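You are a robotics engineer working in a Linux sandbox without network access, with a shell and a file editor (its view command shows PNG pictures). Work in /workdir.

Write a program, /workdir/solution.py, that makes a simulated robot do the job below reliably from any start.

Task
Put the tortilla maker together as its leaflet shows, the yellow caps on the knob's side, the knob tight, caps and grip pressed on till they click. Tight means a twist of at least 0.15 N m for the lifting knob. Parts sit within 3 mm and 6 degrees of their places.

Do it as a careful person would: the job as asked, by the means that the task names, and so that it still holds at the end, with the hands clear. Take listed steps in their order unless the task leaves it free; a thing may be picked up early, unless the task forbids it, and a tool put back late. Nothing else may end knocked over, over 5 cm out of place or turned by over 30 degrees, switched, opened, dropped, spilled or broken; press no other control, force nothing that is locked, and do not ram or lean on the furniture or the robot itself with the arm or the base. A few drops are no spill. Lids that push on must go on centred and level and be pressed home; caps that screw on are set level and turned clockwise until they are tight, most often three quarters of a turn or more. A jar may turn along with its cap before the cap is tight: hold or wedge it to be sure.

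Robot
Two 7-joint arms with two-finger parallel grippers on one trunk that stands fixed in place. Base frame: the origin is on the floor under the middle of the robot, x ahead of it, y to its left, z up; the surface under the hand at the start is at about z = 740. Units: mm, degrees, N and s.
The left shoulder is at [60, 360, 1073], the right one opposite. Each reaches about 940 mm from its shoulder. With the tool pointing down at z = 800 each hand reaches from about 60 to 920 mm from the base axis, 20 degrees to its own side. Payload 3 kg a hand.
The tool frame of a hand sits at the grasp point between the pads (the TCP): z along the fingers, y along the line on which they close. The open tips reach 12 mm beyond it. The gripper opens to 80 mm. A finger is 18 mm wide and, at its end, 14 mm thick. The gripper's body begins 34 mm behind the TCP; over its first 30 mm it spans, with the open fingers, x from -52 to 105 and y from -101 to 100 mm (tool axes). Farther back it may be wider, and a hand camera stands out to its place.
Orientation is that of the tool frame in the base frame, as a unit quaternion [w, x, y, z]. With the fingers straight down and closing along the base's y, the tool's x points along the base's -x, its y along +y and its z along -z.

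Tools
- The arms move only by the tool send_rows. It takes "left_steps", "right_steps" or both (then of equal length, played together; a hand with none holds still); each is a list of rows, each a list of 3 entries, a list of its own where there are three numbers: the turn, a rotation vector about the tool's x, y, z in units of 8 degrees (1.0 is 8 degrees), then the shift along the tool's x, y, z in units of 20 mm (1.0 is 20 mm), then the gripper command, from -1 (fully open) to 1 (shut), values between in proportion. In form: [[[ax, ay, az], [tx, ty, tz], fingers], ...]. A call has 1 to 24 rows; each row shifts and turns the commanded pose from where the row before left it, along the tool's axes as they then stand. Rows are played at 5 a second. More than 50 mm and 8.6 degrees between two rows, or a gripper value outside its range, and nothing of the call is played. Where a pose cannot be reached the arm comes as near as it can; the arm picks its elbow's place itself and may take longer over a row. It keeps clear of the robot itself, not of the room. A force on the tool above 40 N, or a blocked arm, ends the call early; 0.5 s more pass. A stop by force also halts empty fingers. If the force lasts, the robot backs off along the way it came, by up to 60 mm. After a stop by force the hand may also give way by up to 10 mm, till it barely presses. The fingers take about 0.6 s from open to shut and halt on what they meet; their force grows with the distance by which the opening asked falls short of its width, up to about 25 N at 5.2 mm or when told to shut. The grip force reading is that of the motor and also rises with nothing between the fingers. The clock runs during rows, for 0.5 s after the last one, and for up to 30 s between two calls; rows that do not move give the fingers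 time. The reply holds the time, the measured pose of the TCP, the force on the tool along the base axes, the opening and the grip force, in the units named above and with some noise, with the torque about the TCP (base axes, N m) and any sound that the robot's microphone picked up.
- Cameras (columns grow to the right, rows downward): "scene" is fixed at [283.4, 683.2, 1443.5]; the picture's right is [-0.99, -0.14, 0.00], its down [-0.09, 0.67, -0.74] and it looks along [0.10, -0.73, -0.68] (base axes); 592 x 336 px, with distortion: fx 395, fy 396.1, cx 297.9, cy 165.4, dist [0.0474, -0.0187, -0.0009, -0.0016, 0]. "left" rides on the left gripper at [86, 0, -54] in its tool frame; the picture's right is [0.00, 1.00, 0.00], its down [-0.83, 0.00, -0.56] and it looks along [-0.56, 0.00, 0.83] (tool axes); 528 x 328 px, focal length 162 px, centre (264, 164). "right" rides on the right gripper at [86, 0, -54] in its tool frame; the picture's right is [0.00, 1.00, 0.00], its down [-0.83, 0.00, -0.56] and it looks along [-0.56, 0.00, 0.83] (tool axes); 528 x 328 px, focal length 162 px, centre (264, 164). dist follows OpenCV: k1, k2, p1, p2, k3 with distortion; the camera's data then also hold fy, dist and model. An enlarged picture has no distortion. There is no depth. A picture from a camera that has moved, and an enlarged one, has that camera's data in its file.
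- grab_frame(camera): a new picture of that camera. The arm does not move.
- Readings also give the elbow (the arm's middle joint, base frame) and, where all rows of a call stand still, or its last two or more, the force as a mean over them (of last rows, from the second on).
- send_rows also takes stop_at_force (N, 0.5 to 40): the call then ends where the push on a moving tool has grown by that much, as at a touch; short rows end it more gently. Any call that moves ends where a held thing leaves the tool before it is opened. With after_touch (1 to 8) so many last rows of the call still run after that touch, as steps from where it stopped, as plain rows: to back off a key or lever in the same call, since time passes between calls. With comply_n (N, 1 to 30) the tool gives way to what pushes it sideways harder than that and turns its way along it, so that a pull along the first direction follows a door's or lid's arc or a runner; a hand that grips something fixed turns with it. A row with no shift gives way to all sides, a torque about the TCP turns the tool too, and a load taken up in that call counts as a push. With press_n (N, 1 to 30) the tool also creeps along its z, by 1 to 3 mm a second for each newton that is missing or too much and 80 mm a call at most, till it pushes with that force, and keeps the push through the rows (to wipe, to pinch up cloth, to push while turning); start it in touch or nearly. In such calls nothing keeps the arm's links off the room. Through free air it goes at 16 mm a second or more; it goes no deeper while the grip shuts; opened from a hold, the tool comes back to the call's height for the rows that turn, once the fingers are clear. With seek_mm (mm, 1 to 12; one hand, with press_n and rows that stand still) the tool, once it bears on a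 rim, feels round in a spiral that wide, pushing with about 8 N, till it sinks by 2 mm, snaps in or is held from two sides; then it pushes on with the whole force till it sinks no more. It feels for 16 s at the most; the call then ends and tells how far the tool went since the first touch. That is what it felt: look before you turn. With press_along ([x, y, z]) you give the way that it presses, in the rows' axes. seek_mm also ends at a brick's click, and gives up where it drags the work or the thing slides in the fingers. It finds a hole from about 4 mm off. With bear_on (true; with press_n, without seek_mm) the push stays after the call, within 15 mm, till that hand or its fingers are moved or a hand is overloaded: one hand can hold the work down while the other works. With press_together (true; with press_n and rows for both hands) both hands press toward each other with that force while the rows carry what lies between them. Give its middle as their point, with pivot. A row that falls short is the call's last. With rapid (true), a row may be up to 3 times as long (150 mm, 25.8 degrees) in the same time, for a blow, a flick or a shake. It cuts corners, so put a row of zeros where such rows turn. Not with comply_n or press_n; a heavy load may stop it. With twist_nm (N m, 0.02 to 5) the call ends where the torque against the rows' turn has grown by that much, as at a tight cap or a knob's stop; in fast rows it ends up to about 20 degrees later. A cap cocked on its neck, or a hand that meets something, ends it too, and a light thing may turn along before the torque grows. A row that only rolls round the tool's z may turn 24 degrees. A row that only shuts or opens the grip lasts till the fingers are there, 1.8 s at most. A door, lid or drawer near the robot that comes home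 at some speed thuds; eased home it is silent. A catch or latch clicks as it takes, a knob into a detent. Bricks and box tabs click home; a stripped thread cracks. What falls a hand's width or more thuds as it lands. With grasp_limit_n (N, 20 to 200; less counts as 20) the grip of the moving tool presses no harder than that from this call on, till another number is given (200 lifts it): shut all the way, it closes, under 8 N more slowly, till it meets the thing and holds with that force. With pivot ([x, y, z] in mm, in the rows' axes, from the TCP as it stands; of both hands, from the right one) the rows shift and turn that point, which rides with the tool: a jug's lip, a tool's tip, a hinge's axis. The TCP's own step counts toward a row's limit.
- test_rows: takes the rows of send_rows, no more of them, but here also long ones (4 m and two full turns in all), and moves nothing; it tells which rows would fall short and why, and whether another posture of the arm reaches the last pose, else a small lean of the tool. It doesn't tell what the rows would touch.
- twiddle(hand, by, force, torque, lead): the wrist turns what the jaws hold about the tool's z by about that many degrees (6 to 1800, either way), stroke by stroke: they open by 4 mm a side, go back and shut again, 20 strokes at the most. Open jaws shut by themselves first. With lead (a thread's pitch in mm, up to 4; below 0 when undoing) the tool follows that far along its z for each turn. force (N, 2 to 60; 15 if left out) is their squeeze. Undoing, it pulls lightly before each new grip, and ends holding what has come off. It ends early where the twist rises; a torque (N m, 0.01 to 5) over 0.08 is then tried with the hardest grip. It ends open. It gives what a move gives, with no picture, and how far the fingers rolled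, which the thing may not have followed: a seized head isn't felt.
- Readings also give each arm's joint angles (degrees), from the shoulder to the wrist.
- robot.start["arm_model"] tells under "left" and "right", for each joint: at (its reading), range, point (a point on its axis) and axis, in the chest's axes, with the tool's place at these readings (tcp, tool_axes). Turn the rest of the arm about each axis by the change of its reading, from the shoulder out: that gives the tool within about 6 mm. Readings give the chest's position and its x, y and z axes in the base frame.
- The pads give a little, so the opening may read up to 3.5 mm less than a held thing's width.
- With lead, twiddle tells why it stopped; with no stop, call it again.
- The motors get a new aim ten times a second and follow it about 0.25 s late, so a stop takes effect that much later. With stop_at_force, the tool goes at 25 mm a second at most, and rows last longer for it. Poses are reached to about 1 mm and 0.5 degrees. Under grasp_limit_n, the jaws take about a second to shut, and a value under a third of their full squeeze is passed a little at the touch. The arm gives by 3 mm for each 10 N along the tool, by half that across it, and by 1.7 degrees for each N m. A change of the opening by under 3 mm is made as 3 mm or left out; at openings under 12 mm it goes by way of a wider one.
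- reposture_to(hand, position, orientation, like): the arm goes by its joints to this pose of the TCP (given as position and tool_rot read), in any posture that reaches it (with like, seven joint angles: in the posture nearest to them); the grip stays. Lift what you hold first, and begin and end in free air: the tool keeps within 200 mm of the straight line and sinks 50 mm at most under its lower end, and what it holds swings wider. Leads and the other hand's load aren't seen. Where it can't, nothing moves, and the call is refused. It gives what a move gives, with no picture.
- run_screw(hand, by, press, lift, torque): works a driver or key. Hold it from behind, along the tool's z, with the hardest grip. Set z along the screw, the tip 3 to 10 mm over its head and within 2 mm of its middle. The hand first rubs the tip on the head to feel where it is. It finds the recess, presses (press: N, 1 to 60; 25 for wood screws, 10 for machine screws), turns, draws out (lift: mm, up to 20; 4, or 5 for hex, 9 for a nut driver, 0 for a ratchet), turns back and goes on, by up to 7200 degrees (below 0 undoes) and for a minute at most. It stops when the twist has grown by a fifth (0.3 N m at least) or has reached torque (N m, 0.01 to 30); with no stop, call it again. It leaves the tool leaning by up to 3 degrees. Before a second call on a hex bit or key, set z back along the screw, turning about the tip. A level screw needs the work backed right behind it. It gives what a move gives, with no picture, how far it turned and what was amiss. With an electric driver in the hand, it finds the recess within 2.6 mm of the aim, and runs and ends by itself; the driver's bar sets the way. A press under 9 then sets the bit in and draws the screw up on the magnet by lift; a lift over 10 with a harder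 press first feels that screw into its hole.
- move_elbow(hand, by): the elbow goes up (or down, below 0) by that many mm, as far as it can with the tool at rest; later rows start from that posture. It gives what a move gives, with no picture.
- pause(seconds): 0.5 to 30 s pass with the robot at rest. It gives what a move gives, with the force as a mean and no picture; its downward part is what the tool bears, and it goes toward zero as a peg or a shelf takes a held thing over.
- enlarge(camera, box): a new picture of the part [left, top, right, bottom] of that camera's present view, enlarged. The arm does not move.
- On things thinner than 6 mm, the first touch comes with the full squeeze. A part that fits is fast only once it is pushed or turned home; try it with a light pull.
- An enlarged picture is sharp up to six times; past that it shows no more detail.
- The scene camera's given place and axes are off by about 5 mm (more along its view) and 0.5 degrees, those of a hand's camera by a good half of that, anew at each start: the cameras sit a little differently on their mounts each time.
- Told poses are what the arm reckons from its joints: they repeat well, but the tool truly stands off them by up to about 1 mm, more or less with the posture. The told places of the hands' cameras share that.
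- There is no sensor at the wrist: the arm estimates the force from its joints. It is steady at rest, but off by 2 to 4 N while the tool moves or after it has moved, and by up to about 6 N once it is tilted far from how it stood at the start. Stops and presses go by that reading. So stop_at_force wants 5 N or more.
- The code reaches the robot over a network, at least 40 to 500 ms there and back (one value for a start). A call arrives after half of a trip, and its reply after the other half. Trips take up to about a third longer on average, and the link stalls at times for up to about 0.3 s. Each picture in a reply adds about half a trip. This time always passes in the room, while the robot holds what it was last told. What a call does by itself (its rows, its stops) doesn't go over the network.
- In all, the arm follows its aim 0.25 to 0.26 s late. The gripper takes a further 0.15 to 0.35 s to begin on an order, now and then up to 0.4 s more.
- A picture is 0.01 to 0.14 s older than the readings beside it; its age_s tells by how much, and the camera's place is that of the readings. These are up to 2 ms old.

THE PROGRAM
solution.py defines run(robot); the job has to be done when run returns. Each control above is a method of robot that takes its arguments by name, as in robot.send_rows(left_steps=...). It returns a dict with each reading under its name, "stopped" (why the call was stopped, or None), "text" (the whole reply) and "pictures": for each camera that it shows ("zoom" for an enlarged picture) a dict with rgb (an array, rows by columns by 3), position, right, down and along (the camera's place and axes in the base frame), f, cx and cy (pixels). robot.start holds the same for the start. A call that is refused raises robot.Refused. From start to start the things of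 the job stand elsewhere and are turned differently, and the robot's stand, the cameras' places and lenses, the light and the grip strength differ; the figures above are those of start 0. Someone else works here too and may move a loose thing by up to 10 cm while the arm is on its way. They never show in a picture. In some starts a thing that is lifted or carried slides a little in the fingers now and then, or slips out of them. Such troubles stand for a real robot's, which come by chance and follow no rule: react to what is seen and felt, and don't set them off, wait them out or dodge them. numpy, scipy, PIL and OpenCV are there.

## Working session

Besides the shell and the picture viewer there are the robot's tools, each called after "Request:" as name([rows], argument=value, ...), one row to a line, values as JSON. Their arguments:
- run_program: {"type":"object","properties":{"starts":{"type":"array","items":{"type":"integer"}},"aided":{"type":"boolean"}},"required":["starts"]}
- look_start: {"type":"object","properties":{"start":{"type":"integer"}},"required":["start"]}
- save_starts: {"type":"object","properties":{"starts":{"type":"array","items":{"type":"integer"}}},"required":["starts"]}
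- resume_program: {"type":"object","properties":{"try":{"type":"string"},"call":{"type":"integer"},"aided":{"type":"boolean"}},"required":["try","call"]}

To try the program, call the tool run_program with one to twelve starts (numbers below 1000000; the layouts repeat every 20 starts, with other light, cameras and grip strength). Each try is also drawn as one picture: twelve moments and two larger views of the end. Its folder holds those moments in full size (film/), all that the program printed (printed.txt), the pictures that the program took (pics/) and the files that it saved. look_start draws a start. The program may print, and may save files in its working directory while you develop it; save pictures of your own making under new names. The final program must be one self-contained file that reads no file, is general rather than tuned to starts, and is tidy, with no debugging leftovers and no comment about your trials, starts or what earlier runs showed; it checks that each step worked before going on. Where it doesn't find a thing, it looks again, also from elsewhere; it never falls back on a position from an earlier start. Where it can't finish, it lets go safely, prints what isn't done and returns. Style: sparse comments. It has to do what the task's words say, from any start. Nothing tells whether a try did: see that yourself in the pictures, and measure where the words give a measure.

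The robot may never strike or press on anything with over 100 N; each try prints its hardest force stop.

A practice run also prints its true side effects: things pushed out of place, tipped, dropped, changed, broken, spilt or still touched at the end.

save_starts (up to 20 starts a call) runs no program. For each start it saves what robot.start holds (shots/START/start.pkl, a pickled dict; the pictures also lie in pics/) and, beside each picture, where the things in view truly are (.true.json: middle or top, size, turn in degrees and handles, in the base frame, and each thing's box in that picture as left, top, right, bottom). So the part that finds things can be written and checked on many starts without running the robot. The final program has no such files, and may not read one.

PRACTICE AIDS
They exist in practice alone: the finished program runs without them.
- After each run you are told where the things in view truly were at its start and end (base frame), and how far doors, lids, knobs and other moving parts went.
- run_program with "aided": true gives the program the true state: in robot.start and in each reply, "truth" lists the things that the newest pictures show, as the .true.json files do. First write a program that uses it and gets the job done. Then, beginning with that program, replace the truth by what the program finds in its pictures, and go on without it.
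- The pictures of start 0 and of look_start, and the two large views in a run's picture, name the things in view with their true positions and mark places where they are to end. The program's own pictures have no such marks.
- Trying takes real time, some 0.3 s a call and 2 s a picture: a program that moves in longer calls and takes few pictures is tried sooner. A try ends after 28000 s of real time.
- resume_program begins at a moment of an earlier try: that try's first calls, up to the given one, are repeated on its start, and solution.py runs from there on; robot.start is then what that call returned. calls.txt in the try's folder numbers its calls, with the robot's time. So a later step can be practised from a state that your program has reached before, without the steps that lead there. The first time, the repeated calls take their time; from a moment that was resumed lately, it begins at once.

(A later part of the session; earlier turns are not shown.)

Request:
run_program(starts=[210,211,212,213,214,215,216,217,218,219])

```text
start 210: the program ran to its end; ended at 1235 s after 1257 calls; force stops 0; side effects: none; picture: runs/047_start210/film.png
truly, at the start (base frame, mm): tortilla maker base middle [530.0, -171.0, 752.0], turned -94.0 degrees; press liner middle [620.0, -393.0, 751.0], turned 101.0 degrees; short press post middle [323.0, 11.0, 773.0], turned 37.0 degrees; short press post middle [322.0, 80.0, 773.0], turned 176.0 degrees; tall press post middle [328.0, -145.0, 785.0], turned -91.0 degrees; tall press post middle [347.0, -98.0, 785.0], turned -8.0 degrees; pressing plate middle [571.0, 45.0, 762.0], turned -81.0 degrees; press lever middle [574.0, 209.0, 751.0], turned -87.0 degrees; hinge pin middle [407.0,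 -352.0, 755.0], turned -1.0 degrees; hinge pin middle [447.0, -353.0, 755.0], turned -1.0 degrees; lifting knob middle [410.0, -549.0, 754.0], turned 168.0 degrees; pin cap middle [403.0, -443.0, 755.0], turned -2.0 degrees; pin cap middle [443.0, -444.0, 755.0], turned -2.0 degrees; lever grip middle [487.0, -393.0, 759.0], turned -2.0 degrees; pin rest middle [448.0, -392.0, 747.0], turned -92.0 degrees; tortilla maker leaflet middle [840.0, -32.0, 873.0], turned -86.0 degrees
truly, at the end (base frame, mm): tortilla maker base middle [530.0, -173.0, 752.0], turned -95.0 degrees; press liner middle [528.0, -187.0, 771.0], turned -95.0 degrees; short press post middle [710.0, -216.0, 750.0], turned -71.0 degrees; short press post middle [515.0, -7.0, 767.0], turned 81.0 degrees; tall press post middle [429.0, -138.0, 793.0], turned -95.0 degrees; tall press post middle [424.0, -189.0, 793.0], turned 85.0 degrees; pressing plate middle [561.0, -169.0, 786.0], turned -94.0 degrees; press lever middle [574.0, 209.0, 751.0], turned -87.0 degrees; hinge pin middle [516.0, 1.0, 781.0], turned -136.0 degrees; hinge pin middle [447.0, -353.0, 755.0], turned -1.0 degrees; lifting knob middle [410.0, -549.0, 754.0], turned 168.0 degrees; pin cap middle [403.0, -443.0, 755.0], turned -2.0 degrees; pin cap middle [443.0, -444.0, 755.0], turned -2.0 degrees; lever grip middle [487.0, -393.0, 759.0], turned -2.0 degrees; red tape gun middle [505.0, 417.0, 769.0], turned 5.0 degrees
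truly, parts that move: brown carton right bottom flap turns from 90 (shut) to 0 (open) degrees: -0 at the start, -0 to -0 on the way, -0 at the end; brown carton right wall turns from 90 (shut) to 0 (open) degrees: 2 at the start, 2 to 2 on the way, 2 at the end
Setback with the plate's pin: the pin does not lie as it did.
Setback with the plate's pin: the pin is not in its place.
Setback with the plate's pin: the pin has slid too far in the fingers.
Setback with the plate's pin: the base is not where it was.
Setback with the plate's pin: the base is not where it was.
Setback with the plate's pin: the base is not where it was.
Setback with the plate's pin: the base is not where it was.
Setback with the plate's pin: the base is not where it was.
Setback with the plate's pin: the base is not where it was.
Setback with the plate's pin: the base is not where it was.
Not done: the plate's pin, the knob, straightening the plate, the lever, the lever's pin, the first cap, the second cap, the grip, straightening the lever.

start 211: the program ran to its end; ended at 1334 s after 921 calls; force stops 0; side effects: none; picture: runs/047_start211/film.png
truly, at the start (base frame, mm): tortilla maker base middle [550.0, -62.0, 752.0], turned -91.0 degrees; press liner middle [642.0, -289.0, 751.0], turned -91.0 degrees; short press post middle [385.0, -214.0, 773.0], turned 25.0 degrees; short press post middle [389.0, -147.0, 773.0], turned 31.0 degrees; tall press post middle [368.0, 217.0, 785.0], turned -119.0 degrees; tall press post middle [388.0, 302.0, 785.0], turned -149.0 degrees; pressing plate middle [634.0, 138.0, 762.0], turned -91.0 degrees; press lever middle [664.0, 275.0, 751.0], turned -79.0 degrees; hinge pin middle [436.0, -300.0, 755.0], turned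 0.0 degrees; hinge pin middle [476.0, -301.0, 755.0], turned 0.0 degrees; lifting knob middle [371.0, -386.0, 754.0], turned -142.0 degrees; pin cap middle [433.0, -391.0, 755.0], turned -1.0 degrees; pin cap middle [473.0, -391.0, 755.0], turned -1.0 degrees; lever grip middle [516.0, -340.0, 759.0], turned -1.0 degrees; pin rest middle [477.0, -339.0, 747.0], turned -91.0 degrees; post holder middle [430.0, 147.0, 750.0], turned -90.0 degrees
truly, at the end (base frame, mm): tortilla maker base middle [551.0, -62.0, 752.0], turned -91.0 degrees; press liner middle [551.0, -75.0, 771.0], turned -90.0 degrees; short press post middle [653.0, -89.0, 781.0], turned 89.0 degrees; short press post middle [654.0, -37.0, 781.0], turned 89.0 degrees; tall press post middle [448.0, -35.0, 793.0], turned -91.0 degrees; tall press post middle [448.0, -87.0, 793.0], turned 89.0 degrees; pressing plate middle [566.0, -63.0, 786.0], turned -91.0 degrees; press lever middle [566.0, -62.0, 820.0], turned -91.0 degrees; hinge pin middle [654.0, -60.0, 796.0], turned 180.0 degrees; hinge pin middle [448.0, -58.0, 820.0], turned 179.0 degrees; lifting knob middle [500.0, -117.0, 798.0], turned 171.0 degrees; pin cap middle [447.0, -107.0, 820.0], turned -1.0 degrees; pin cap middle [653.0, -109.0, 796.0], turned -1.0 degrees; lever grip middle [706.0, -64.0, 820.0], turned 89.0 degrees
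Setback with the plate: the plate slipped out of the fingers.

start 212: the program ran to its end; ended at 1405 s after 1115 calls; force stops 0; side effects: none; picture: runs/047_start212/film.png
truly, at the start (base frame, mm): tortilla maker base middle [714.0, -121.0, 752.0], turned -101.0 degrees; press liner middle [733.0, -350.0, 751.0], turned -68.0 degrees; short press post middle [526.0, -25.0, 773.0], turned -130.0 degrees; short press post middle [659.0, 305.0, 773.0], turned -150.0 degrees; tall press post middle [595.0, 26.0, 785.0], turned 140.0 degrees; tall press post middle [512.0, 264.0, 755.0], turned 1.0 degrees; pressing plate middle [762.0, 123.0, 762.0], turned -92.0 degrees; press lever middle [748.0, 237.0, 751.0], turned -90.0 degrees; hinge pin middle [516.0, -313.0, 755.0], turned 0.0 degrees; hinge pin middle [556.0, -313.0, 755.0], turned 0.0 degrees; lifting knob middle [891.0, -438.0, 754.0], turned 46.0 degrees; pin cap middle [514.0, -403.0, 755.0], turned -1.0 degrees; pin cap middle [554.0, -404.0, 755.0], turned -1.0 degrees; lever grip middle [597.0, -352.0, 759.0], turned -1.0 degrees; pin rest middle [558.0, -352.0, 747.0], turned -91.0 degrees; post holder middle [535.0, 104.0, 750.0], turned -87.0 degrees
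truly, at the end (base frame, mm): tortilla maker base middle [634.0, -120.0, 752.0], turned -104.0 degrees; press liner middle [631.0, -134.0, 771.0], turned -104.0 degrees; short press post middle [727.0, -171.0, 781.0], turned -105.0 degrees; short press post middle [740.0, -120.0, 781.0], turned 76.0 degrees; tall press post middle [540.0, -69.0, 793.0], turned -105.0 degrees; tall press post middle [528.0, -120.0, 793.0], turned -105.0 degrees; pressing plate middle [648.0, -124.0, 786.0], turned -104.0 degrees; press lever middle [649.0, -124.0, 820.0], turned -104.0 degrees; hinge pin middle [734.0, -143.0, 796.0], turned 166.0 degrees; hinge pin middle [535.0, -91.0, 820.0], turned -14.0 degrees; lifting knob middle [571.0, -161.0, 798.0], turned 62.0 degrees; pin cap middle [523.0, -138.0, 820.0], turned -14.0 degrees; pin cap middle [722.0, -190.0, 796.0], turned -15.0 degrees; lever grip middle [784.0, -159.0, 820.0], turned 76.0 degrees
Setback with the plate's pin: the base is not where it was.

start 213: the program ran to its end; ended at 1036 s after 867 calls; force stops 0; side effects: none; picture: runs/047_start213/film.png
truly, at the start (base frame, mm): tortilla maker base middle [570.0, -109.0, 752.0], turned -86.0 degrees; press liner middle [672.0, -357.0, 751.0], turned -173.0 degrees; short press post middle [396.0, -201.0, 773.0], turned 90.0 degrees; short press post middle [363.0, 20.0, 773.0], turned 53.0 degrees; tall press post middle [370.0, 88.0, 785.0], turned 15.0 degrees; tall press post middle [454.0, 257.0, 785.0], turned 114.0 degrees; pressing plate middle [643.0, 108.0, 762.0], turned -90.0 degrees; press lever middle [635.0, 269.0, 751.0], turned -102.0 degrees; hinge pin middle [420.0, -311.0, 755.0], turned 4.0 degrees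; hinge pin middle [460.0, -308.0, 755.0], turned 4.0 degrees; lifting knob middle [472.0, -515.0, 754.0], turned 169.0 degrees; pin cap middle [425.0, -401.0, 755.0], turned 4.0 degrees; pin cap middle [465.0, -399.0, 755.0], turned 4.0 degrees; lever grip middle [503.0, -344.0, 759.0], turned 4.0 degrees; pin rest middle [464.0, -347.0, 747.0], turned -86.0 degrees; post holder middle [430.0, 97.0, 750.0], turned -90.0 degrees
truly, at the end (base frame, mm): tortilla maker base middle [568.0, -109.0, 752.0], turned -85.0 degrees; press liner middle [569.0, -123.0, 771.0], turned -85.0 degrees; short press post middle [673.0, -127.0, 781.0], turned 95.0 degrees; short press post middle [669.0, -74.0, 781.0], turned 95.0 degrees; tall press post middle [464.0, -92.0, 793.0], turned -85.0 degrees; tall press post middle [468.0, -144.0, 793.0], turned 95.0 degrees; pressing plate middle [584.0, -108.0, 786.0], turned -85.0 degrees; press lever middle [584.0, -108.0, 820.0], turned -85.0 degrees; hinge pin middle [671.0, -97.0, 796.0], turned 5.0 degrees; hinge pin middle [465.0, -115.0, 820.0], turned 5.0 degrees; lifting knob middle [523.0, -168.0, 798.0], turned -92.0 degrees; pin cap middle [675.0, -146.0, 796.0], turned 5.0 degrees; pin cap middle [469.0, -163.0, 820.0], turned 5.0 degrees; lever grip middle [723.0, -97.0, 820.0], turned 95.0 degrees

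start 214: the program ran to its end; ended at 1093 s after 837 calls; force stops 0; side effects: none; picture: runs/047_start214/film.png
truly, at the start (base frame, mm): tortilla maker base middle [548.0, -140.0, 752.0], turned -88.0 degrees; press liner middle [698.0, -350.0, 751.0], turned -93.0 degrees; short press post middle [382.0, 64.0, 773.0], turned 56.0 degrees; short press post middle [345.0, 170.0, 773.0], turned 23.0 degrees; tall press post middle [466.0, -16.0, 785.0], turned -41.0 degrees; tall press post middle [377.0, -171.0, 785.0], turned 113.0 degrees; pressing plate middle [604.0, 89.0, 762.0], turned -92.0 degrees; press lever middle [602.0, 287.0, 751.0], turned -116.0 degrees; hinge pin middle [388.0, -342.0, 755.0], turned -4.0 degrees; hinge pin middle [428.0, -345.0, 755.0], turned -4.0 degrees; lifting knob middle [485.0, -533.0, 754.0], turned 45.0 degrees; pin cap middle [380.0, -432.0, 755.0], turned -4.0 degrees; pin cap middle [420.0, -435.0, 755.0], turned -4.0 degrees; lever grip middle [466.0, -386.0, 759.0], turned -4.0 degrees; pin rest middle [427.0, -383.0, 747.0], turned -94.0 degrees; post holder middle [430.0, 97.0, 750.0], turned -90.0 degrees
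truly, at the end (base frame, mm): tortilla maker base middle [548.0, -140.0, 752.0], turned -89.0 degrees; press liner middle [548.0, -153.0, 771.0], turned -88.0 degrees; short press post middle [651.0, -163.0, 781.0], turned -89.0 degrees; short press post middle [650.0, -111.0, 781.0], turned 91.0 degrees; tall press post middle [444.0, -117.0, 793.0], turned 91.0 degrees; tall press post middle [446.0, -168.0, 793.0], turned 91.0 degrees; pressing plate middle [563.0, -139.0, 786.0], turned -89.0 degrees; press lever middle [563.0, -140.0, 820.0], turned -89.0 degrees; hinge pin middle [651.0, -135.0, 796.0], turned 1.0 degrees; hinge pin middle [445.0, -140.0, 820.0], turned -179.0 degrees; lifting knob middle [499.0, -195.0, 798.0], turned 159.0 degrees; pin cap middle [446.0, -188.0, 820.0], turned -179.0 degrees; pin cap middle [652.0, -183.0, 796.0], turned 1.0 degrees; lever grip middle [703.0, -137.0, 820.0], turned 91.0 degrees

start 215: the program ran to its end; ended at 1154 s after 1048 calls; force stops 0; side effects: none; picture: runs/047_start215/film.png
truly, at the start (base frame, mm): tortilla maker base middle [667.0, -90.0, 752.0], turned -89.0 degrees; press liner middle [731.0, -293.0, 751.0], turned -77.0 degrees; short press post middle [456.0, 80.0, 773.0], turned -67.0 degrees; short press post middle [586.0, 269.0, 773.0], turned -79.0 degrees; tall press post middle [473.0, -84.0, 785.0], turned 171.0 degrees; tall press post middle [488.0, -15.0, 785.0], turned -4.0 degrees; pressing plate middle [740.0, 118.0, 762.0], turned -99.0 degrees; press lever middle [792.0, 301.0, 751.0], turned -83.0 degrees; hinge pin middle [479.0, -281.0, 755.0], turned 12.0 degrees; hinge pin middle [518.0, -273.0, 755.0], turned 12.0 degrees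; lifting knob middle [668.0, -440.0, 754.0], turned -163.0 degrees; pin cap middle [495.0, -370.0, 755.0], turned 11.0 degrees; pin cap middle [535.0, -362.0, 755.0], turned 11.0 degrees; lever grip middle [566.0, -303.0, 759.0], turned 11.0 degrees; pin rest middle [528.0, -310.0, 747.0], turned -79.0 degrees; post holder middle [530.0, 147.0, 750.0], turned -90.0 degrees
truly, at the end (base frame, mm): tortilla maker base middle [641.0, -91.0, 752.0], turned -88.0 degrees; press liner middle [642.0, -105.0, 771.0], turned -88.0 degrees; short press post middle [743.0, -62.0, 781.0], turned -88.0 degrees; short press post middle [744.0, -114.0, 781.0], turned 92.0 degrees; tall press post middle [539.0, -121.0, 793.0], turned -88.0 degrees; tall press post middle [537.0, -69.0, 793.0], turned -88.0 degrees; pressing plate middle [656.0, -91.0, 786.0], turned -88.0 degrees; press lever middle [657.0, -91.0, 820.0], turned -88.0 degrees; hinge pin middle [538.0, -92.0, 820.0], turned -178.0 degrees; hinge pin middle [743.0, -85.0, 796.0], turned -178.0 degrees; lifting knob middle [592.0, -148.0, 798.0], turned -58.0 degrees; pin cap middle [540.0, -141.0, 820.0], turned 2.0 degrees; pin cap middle [745.0, -134.0, 796.0], turned 2.0 degrees; lever grip middle [797.0, -86.0, 820.0], turned 92.0 degrees
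Setback with the plate's pin: the pin slipped out of the fingers.
Setback with the lever's pin: the pin has slid too far in the fingers.

start 216: the program ran to its end; ended at 839 s after 707 calls; force stops 0; side effects: none; picture: runs/047_start216/film.png
truly, at the start (base frame, mm): tortilla maker base middle [670.0, -78.0, 752.0], turned -90.0 degrees; press liner middle [734.0, -386.0, 751.0], turned -175.0 degrees; short press post middle [612.0, 79.0, 750.0], turned 17.0 degrees; short press post middle [475.0, 46.0, 773.0], turned 124.0 degrees; tall press post middle [491.0, 163.0, 785.0], turned 133.0 degrees; tall press post middle [510.0, -47.0, 785.0], turned 100.0 degrees; pressing plate middle [754.0, 118.0, 762.0], turned -89.0 degrees; press lever middle [768.0, 304.0, 751.0], turned -115.0 degrees; hinge pin middle [517.0, -249.0, 755.0], turned 4.0 degrees; hinge pin middle [557.0, -247.0, 755.0], turned 4.0 degrees; lifting knob middle [475.0, -481.0, 754.0], turned 32.0 degrees; pin cap middle [522.0, -340.0, 755.0], turned 4.0 degrees; pin cap middle [562.0, -337.0, 755.0], turned 4.0 degrees; lever grip middle [601.0, -283.0, 759.0], turned 4.0 degrees; pin rest middle [562.0, -285.0, 747.0], turned -86.0 degrees; post holder middle [552.0, 134.0, 750.0], turned -88.0 degrees
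truly, at the end (base frame, mm): tortilla maker base middle [670.0, -78.0, 752.0], turned -90.0 degrees; press liner middle [669.0, -92.0, 771.0], turned -90.0 degrees; short press post middle [739.0, -25.0, 774.0], turned 178.0 degrees; short press post middle [772.0, -52.0, 781.0], turned 89.0 degrees; tall press post middle [491.0, 163.0, 785.0], turned 133.0 degrees; tall press post middle [510.0, -47.0, 785.0], turned 100.0 degrees; pressing plate middle [754.0, 118.0, 762.0], turned -89.0 degrees; press lever middle [768.0, 304.0, 751.0], turned -115.0 degrees; hinge pin middle [517.0, -249.0, 755.0], turned 4.0 degrees; hinge pin middle [557.0, -247.0, 755.0], turned 4.0 degrees; lifting knob middle [475.0, -481.0, 754.0], turned 32.0 degrees; pin cap middle [522.0, -340.0, 755.0], turned 4.0 degrees; pin cap middle [562.0, -337.0, 755.0], turned 4.0 degrees; lever grip middle [601.0, -283.0, 759.0], turned 4.0 degrees
Setback with the second short post: the short post slipped out of the fingers.
Setback with the second short post: the short post is nowhere to be seen.
Setback with the second short post: the short post is nowhere to be seen.
Setback with the second short post: the short post is nowhere to be seen.
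Setback with the second short post: the short post is nowhere to be seen.
Setback with the second short post: the short post is nowhere to be seen.
Setback with the second short post: the short post is nowhere to be seen.
Setback with the second short post: the short post is nowhere to be seen.
Setback with the second short post: the short post is nowhere to be seen.
Setback with the second short post: the short post is nowhere to be seen.
Not done: the second short post, the first tall post, the second tall post, drawing the base into reach, the plate, the plate's pin, the knob, straightening the plate, the lever, the lever's pin, the first cap, the second cap, the grip, straightening the lever.

start 217: the program ran to its end; ended at 1351 s after 1191 calls; force stops 0; side effects: none; picture: runs/047_start217/film.png
truly, at the start (base frame, mm): tortilla maker base middle [396.0, -76.0, 752.0], turned -95.0 degrees; press liner middle [537.0, -383.0, 751.0], turned -105.0 degrees; short press post middle [579.0, -72.0, 773.0], turned -95.0 degrees; short press post middle [205.0, 260.0, 773.0], turned -98.0 degrees; tall press post middle [217.0, 41.0, 785.0], turned -59.0 degrees; tall press post middle [601.0, 356.0, 785.0], turned -47.0 degrees; pressing plate middle [497.0, 154.0, 762.0], turned -98.0 degrees; press lever middle [331.0, 324.0, 751.0], turned -89.0 degrees; hinge pin middle [293.0, -265.0, 755.0], turned -6.0 degrees; hinge pin middle [333.0, -270.0, 755.0], turned -6.0 degrees; lifting knob middle [230.0, -164.0, 754.0], turned 155.0 degrees; pin cap middle [281.0, -355.0, 755.0], turned -7.0 degrees; pin cap middle [321.0, -360.0, 755.0], turned -7.0 degrees; lever grip middle [369.0, -313.0, 759.0], turned -7.0 degrees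; tortilla maker leaflet middle [743.0, -33.0, 873.0], turned -89.0 degrees; post holder middle [280.0, 147.0, 750.0], turned -90.0 degrees
truly, at the end (base frame, mm): tortilla maker base middle [396.0, -76.0, 752.0], turned -95.0 degrees; press liner middle [395.0, -90.0, 771.0], turned -95.0 degrees; short press post middle [501.0, -59.0, 781.0], turned -95.0 degrees; short press post middle [497.0, -110.0, 781.0], turned -95.0 degrees; tall press post middle [292.0, -94.0, 793.0], turned -95.0 degrees; tall press post middle [297.0, -42.0, 793.0], turned -95.0 degrees; pressing plate middle [412.0, -78.0, 786.0], turned -95.0 degrees; press lever middle [414.0, -78.0, 820.0], turned -95.0 degrees; hinge pin middle [296.0, -65.0, 820.0], turned 175.0 degrees; hinge pin middle [499.0, -82.0, 796.0], turned 175.0 degrees; lifting knob middle [342.0, -127.0, 798.0], turned -27.0 degrees; pin cap middle [495.0, -130.0, 796.0], turned -5.0 degrees; pin cap middle [292.0, -114.0, 820.0], turned 175.0 degrees; lever grip middle [553.0, -90.0, 820.0], turned 85.0 degrees
Setback with the liner: something has been moved.
Setback with the second short post: the fingers missed the short post.
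Setback with the second short post: no free way for the right arm.
Setback with the lever's pin: the pin slipped out of the fingers.

start 218: the program ran to its end; ended at 1257 s after 1008 calls; force stops 0; side effects: none; picture: runs/047_start218/film.png
truly, at the start (base frame, mm): tortilla maker base middle [631.0, -56.0, 752.0], turned 92.0 degrees; press liner middle [741.0, -256.0, 751.0], turned -82.0 degrees; short press post middle [465.0, 102.0, 773.0], turned -131.0 degrees; short press post middle [775.0, 356.0, 773.0], turned 178.0 degrees; tall press post middle [807.0, -115.0, 785.0], turned -144.0 degrees; tall press post middle [472.0, 225.0, 785.0], turned 157.0 degrees; pressing plate middle [691.0, 166.0, 762.0], turned -94.0 degrees; press lever middle [699.0, 287.0, 751.0], turned -90.0 degrees; hinge pin middle [515.0, -246.0, 755.0], turned 9.0 degrees; hinge pin middle [555.0, -240.0, 755.0], turned 9.0 degrees; lifting knob middle [686.0, -414.0, 754.0], turned -32.0 degrees; pin cap middle [527.0, -335.0, 755.0], turned 8.0 degrees; pin cap middle [567.0, -330.0, 755.0], turned 8.0 degrees; lever grip middle [601.0, -272.0, 759.0], turned 8.0 degrees; post holder middle [530.0, 147.0, 750.0], turned -90.0 degrees; pin rest middle [563.0, -278.0, 747.0], turned -82.0 degrees
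truly, at the end (base frame, mm): tortilla maker base middle [630.0, -54.0, 752.0], turned 91.0 degrees; press liner middle [630.0, -40.0, 771.0], turned 91.0 degrees; short press post middle [527.0, -29.0, 781.0], turned -89.0 degrees; short press post middle [527.0, -81.0, 781.0], turned -89.0 degrees; tall press post middle [733.0, -78.0, 793.0], turned -89.0 degrees; tall press post middle [732.0, -26.0, 793.0], turned 91.0 degrees; pressing plate middle [614.0, -54.0, 786.0], turned 91.0 degrees; press lever middle [615.0, -54.0, 820.0], turned 91.0 degrees; hinge pin middle [733.0, -55.0, 820.0], turned -179.0 degrees; hinge pin middle [527.0, -58.0, 796.0], turned -179.0 degrees; lifting knob middle [680.0, 2.0, 798.0], turned 35.0 degrees; pin cap middle [527.0, -9.0, 796.0], turned -179.0 degrees; pin cap middle [732.0, -6.0, 820.0], turned -179.0 degrees; lever grip middle [475.0, -56.0, 820.0], turned 91.0 degrees
Setback with the liner: the liner does not lie as it did.

start 219: the program ran to its end; ended at 952 s after 850 calls; force stops 0; side effects: none; picture: runs/047_start219/film.png
truly, at the start (base frame, mm): tortilla maker base middle [469.0, -113.0, 752.0], turned -92.0 degrees; press liner middle [649.0, -465.0, 751.0], turned -51.0 degrees; short press post middle [283.0, -45.0, 773.0], turned 99.0 degrees; short press post middle [516.0, 309.0, 773.0], turned -111.0 degrees; tall press post middle [297.0, -90.0, 785.0], turned -144.0 degrees; tall press post middle [502.0, 356.0, 785.0], turned 180.0 degrees; pressing plate middle [527.0, 113.0, 762.0], turned -82.0 degrees; press lever middle [508.0, 240.0, 751.0], turned -89.0 degrees; hinge pin middle [304.0, -316.0, 755.0], turned 3.0 degrees; hinge pin middle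 [344.0, -315.0, 755.0], turned 3.0 degrees; lifting knob middle [380.0, -533.0, 754.0], turned -107.0 degrees; pin cap middle [306.0, -407.0, 755.0], turned 2.0 degrees; pin cap middle [346.0, -405.0, 755.0], turned 2.0 degrees; lever grip middle [387.0, -351.0, 759.0], turned 2.0 degrees; post holder middle [330.0, 97.0, 750.0], turned -90.0 degrees; tortilla maker leaflet middle [768.0, -36.0, 873.0], turned -91.0 degrees
truly, at the end (base frame, mm): tortilla maker base middle [469.0, -113.0, 752.0], turned -91.0 degrees; press liner middle [467.0, -127.0, 771.0], turned -91.0 degrees; short press post middle [572.0, -90.0, 781.0], turned 89.0 degrees; short press post middle [571.0, -142.0, 781.0], turned -92.0 degrees; tall press post middle [366.0, -137.0, 793.0], turned 88.0 degrees; tall press post middle [368.0, -85.0, 794.0], turned 88.0 degrees; pressing plate middle [484.0, -113.0, 786.0], turned -92.0 degrees; press lever middle [487.0, -115.0, 820.0], turned -92.0 degrees; hinge pin middle [572.0, -114.0, 796.0], turned -2.0 degrees; hinge pin middle [368.0, -108.0, 820.0], turned -2.0 degrees; lifting knob middle [417.0, -166.0, 798.0], turned 13.0 degrees; pin cap middle [367.0, -157.0, 820.0], turned -4.0 degrees; pin cap middle [570.0, -162.0, 796.0], turned -1.0 degrees; lever grip middle [627.0, -119.0, 820.0], turned 88.0 degrees; red tape gun middle [456.0, 467.0, 769.0], turned 5.0 degrees
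```

```bash
cd /workdir && ls && ls runs | tail -5 && ls runs/047* | head -50 && wc -l src/*.py && cat build.sh
```

```text
build.sh
dev
pics
runs
shots
solution.py
src
start0
view
047_start216
047_start217
047_start218
047_start219
plan
runs/047_start210:
calls.txt
film
film.png
pics
printed.txt
solution.py

runs/047_start211:
calls.txt
film
film.png
pics
printed.txt
solution.py

runs/047_start212:
calls.txt
film
film.png
pics
printed.txt
solution.py

runs/047_start213:
calls.txt
film
film.png
pics
printed.txt
solution.py

runs/047_start214:
calls.txt
film
film.png
pics
printed.txt
solution.py

runs/047_start215:
calls.txt
film
film.png
pics
printed.txt
solution.py

runs/047_start216:
calls.txt
    97 src/a_geom.py
   134 src/b_shape.py
   148 src/c_parts.py
   185 src/d_vision.py
   225 src/e_find.py
    85 src/e_kin.py
   324 src/f_arm.py
   191 src/g_look.py
   172 src/h_plan.py
   240 src/i_skill.py
   489 src/j_steps.py
  2290 total
#!/bin/bash
cd /workdir
if [ "$1" = final ]; then cat src/*.py | grep -v '# DEV$' | sed -e :a -e '/^\n*$/{$d;N;ba' -e '}' > solution.py
else cat src/*.py dev/devtools.py "$@" > solution.py; fi
python3 -m py_compile solution.py && rm -rf __pycache__ && wc -l solution.py
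```

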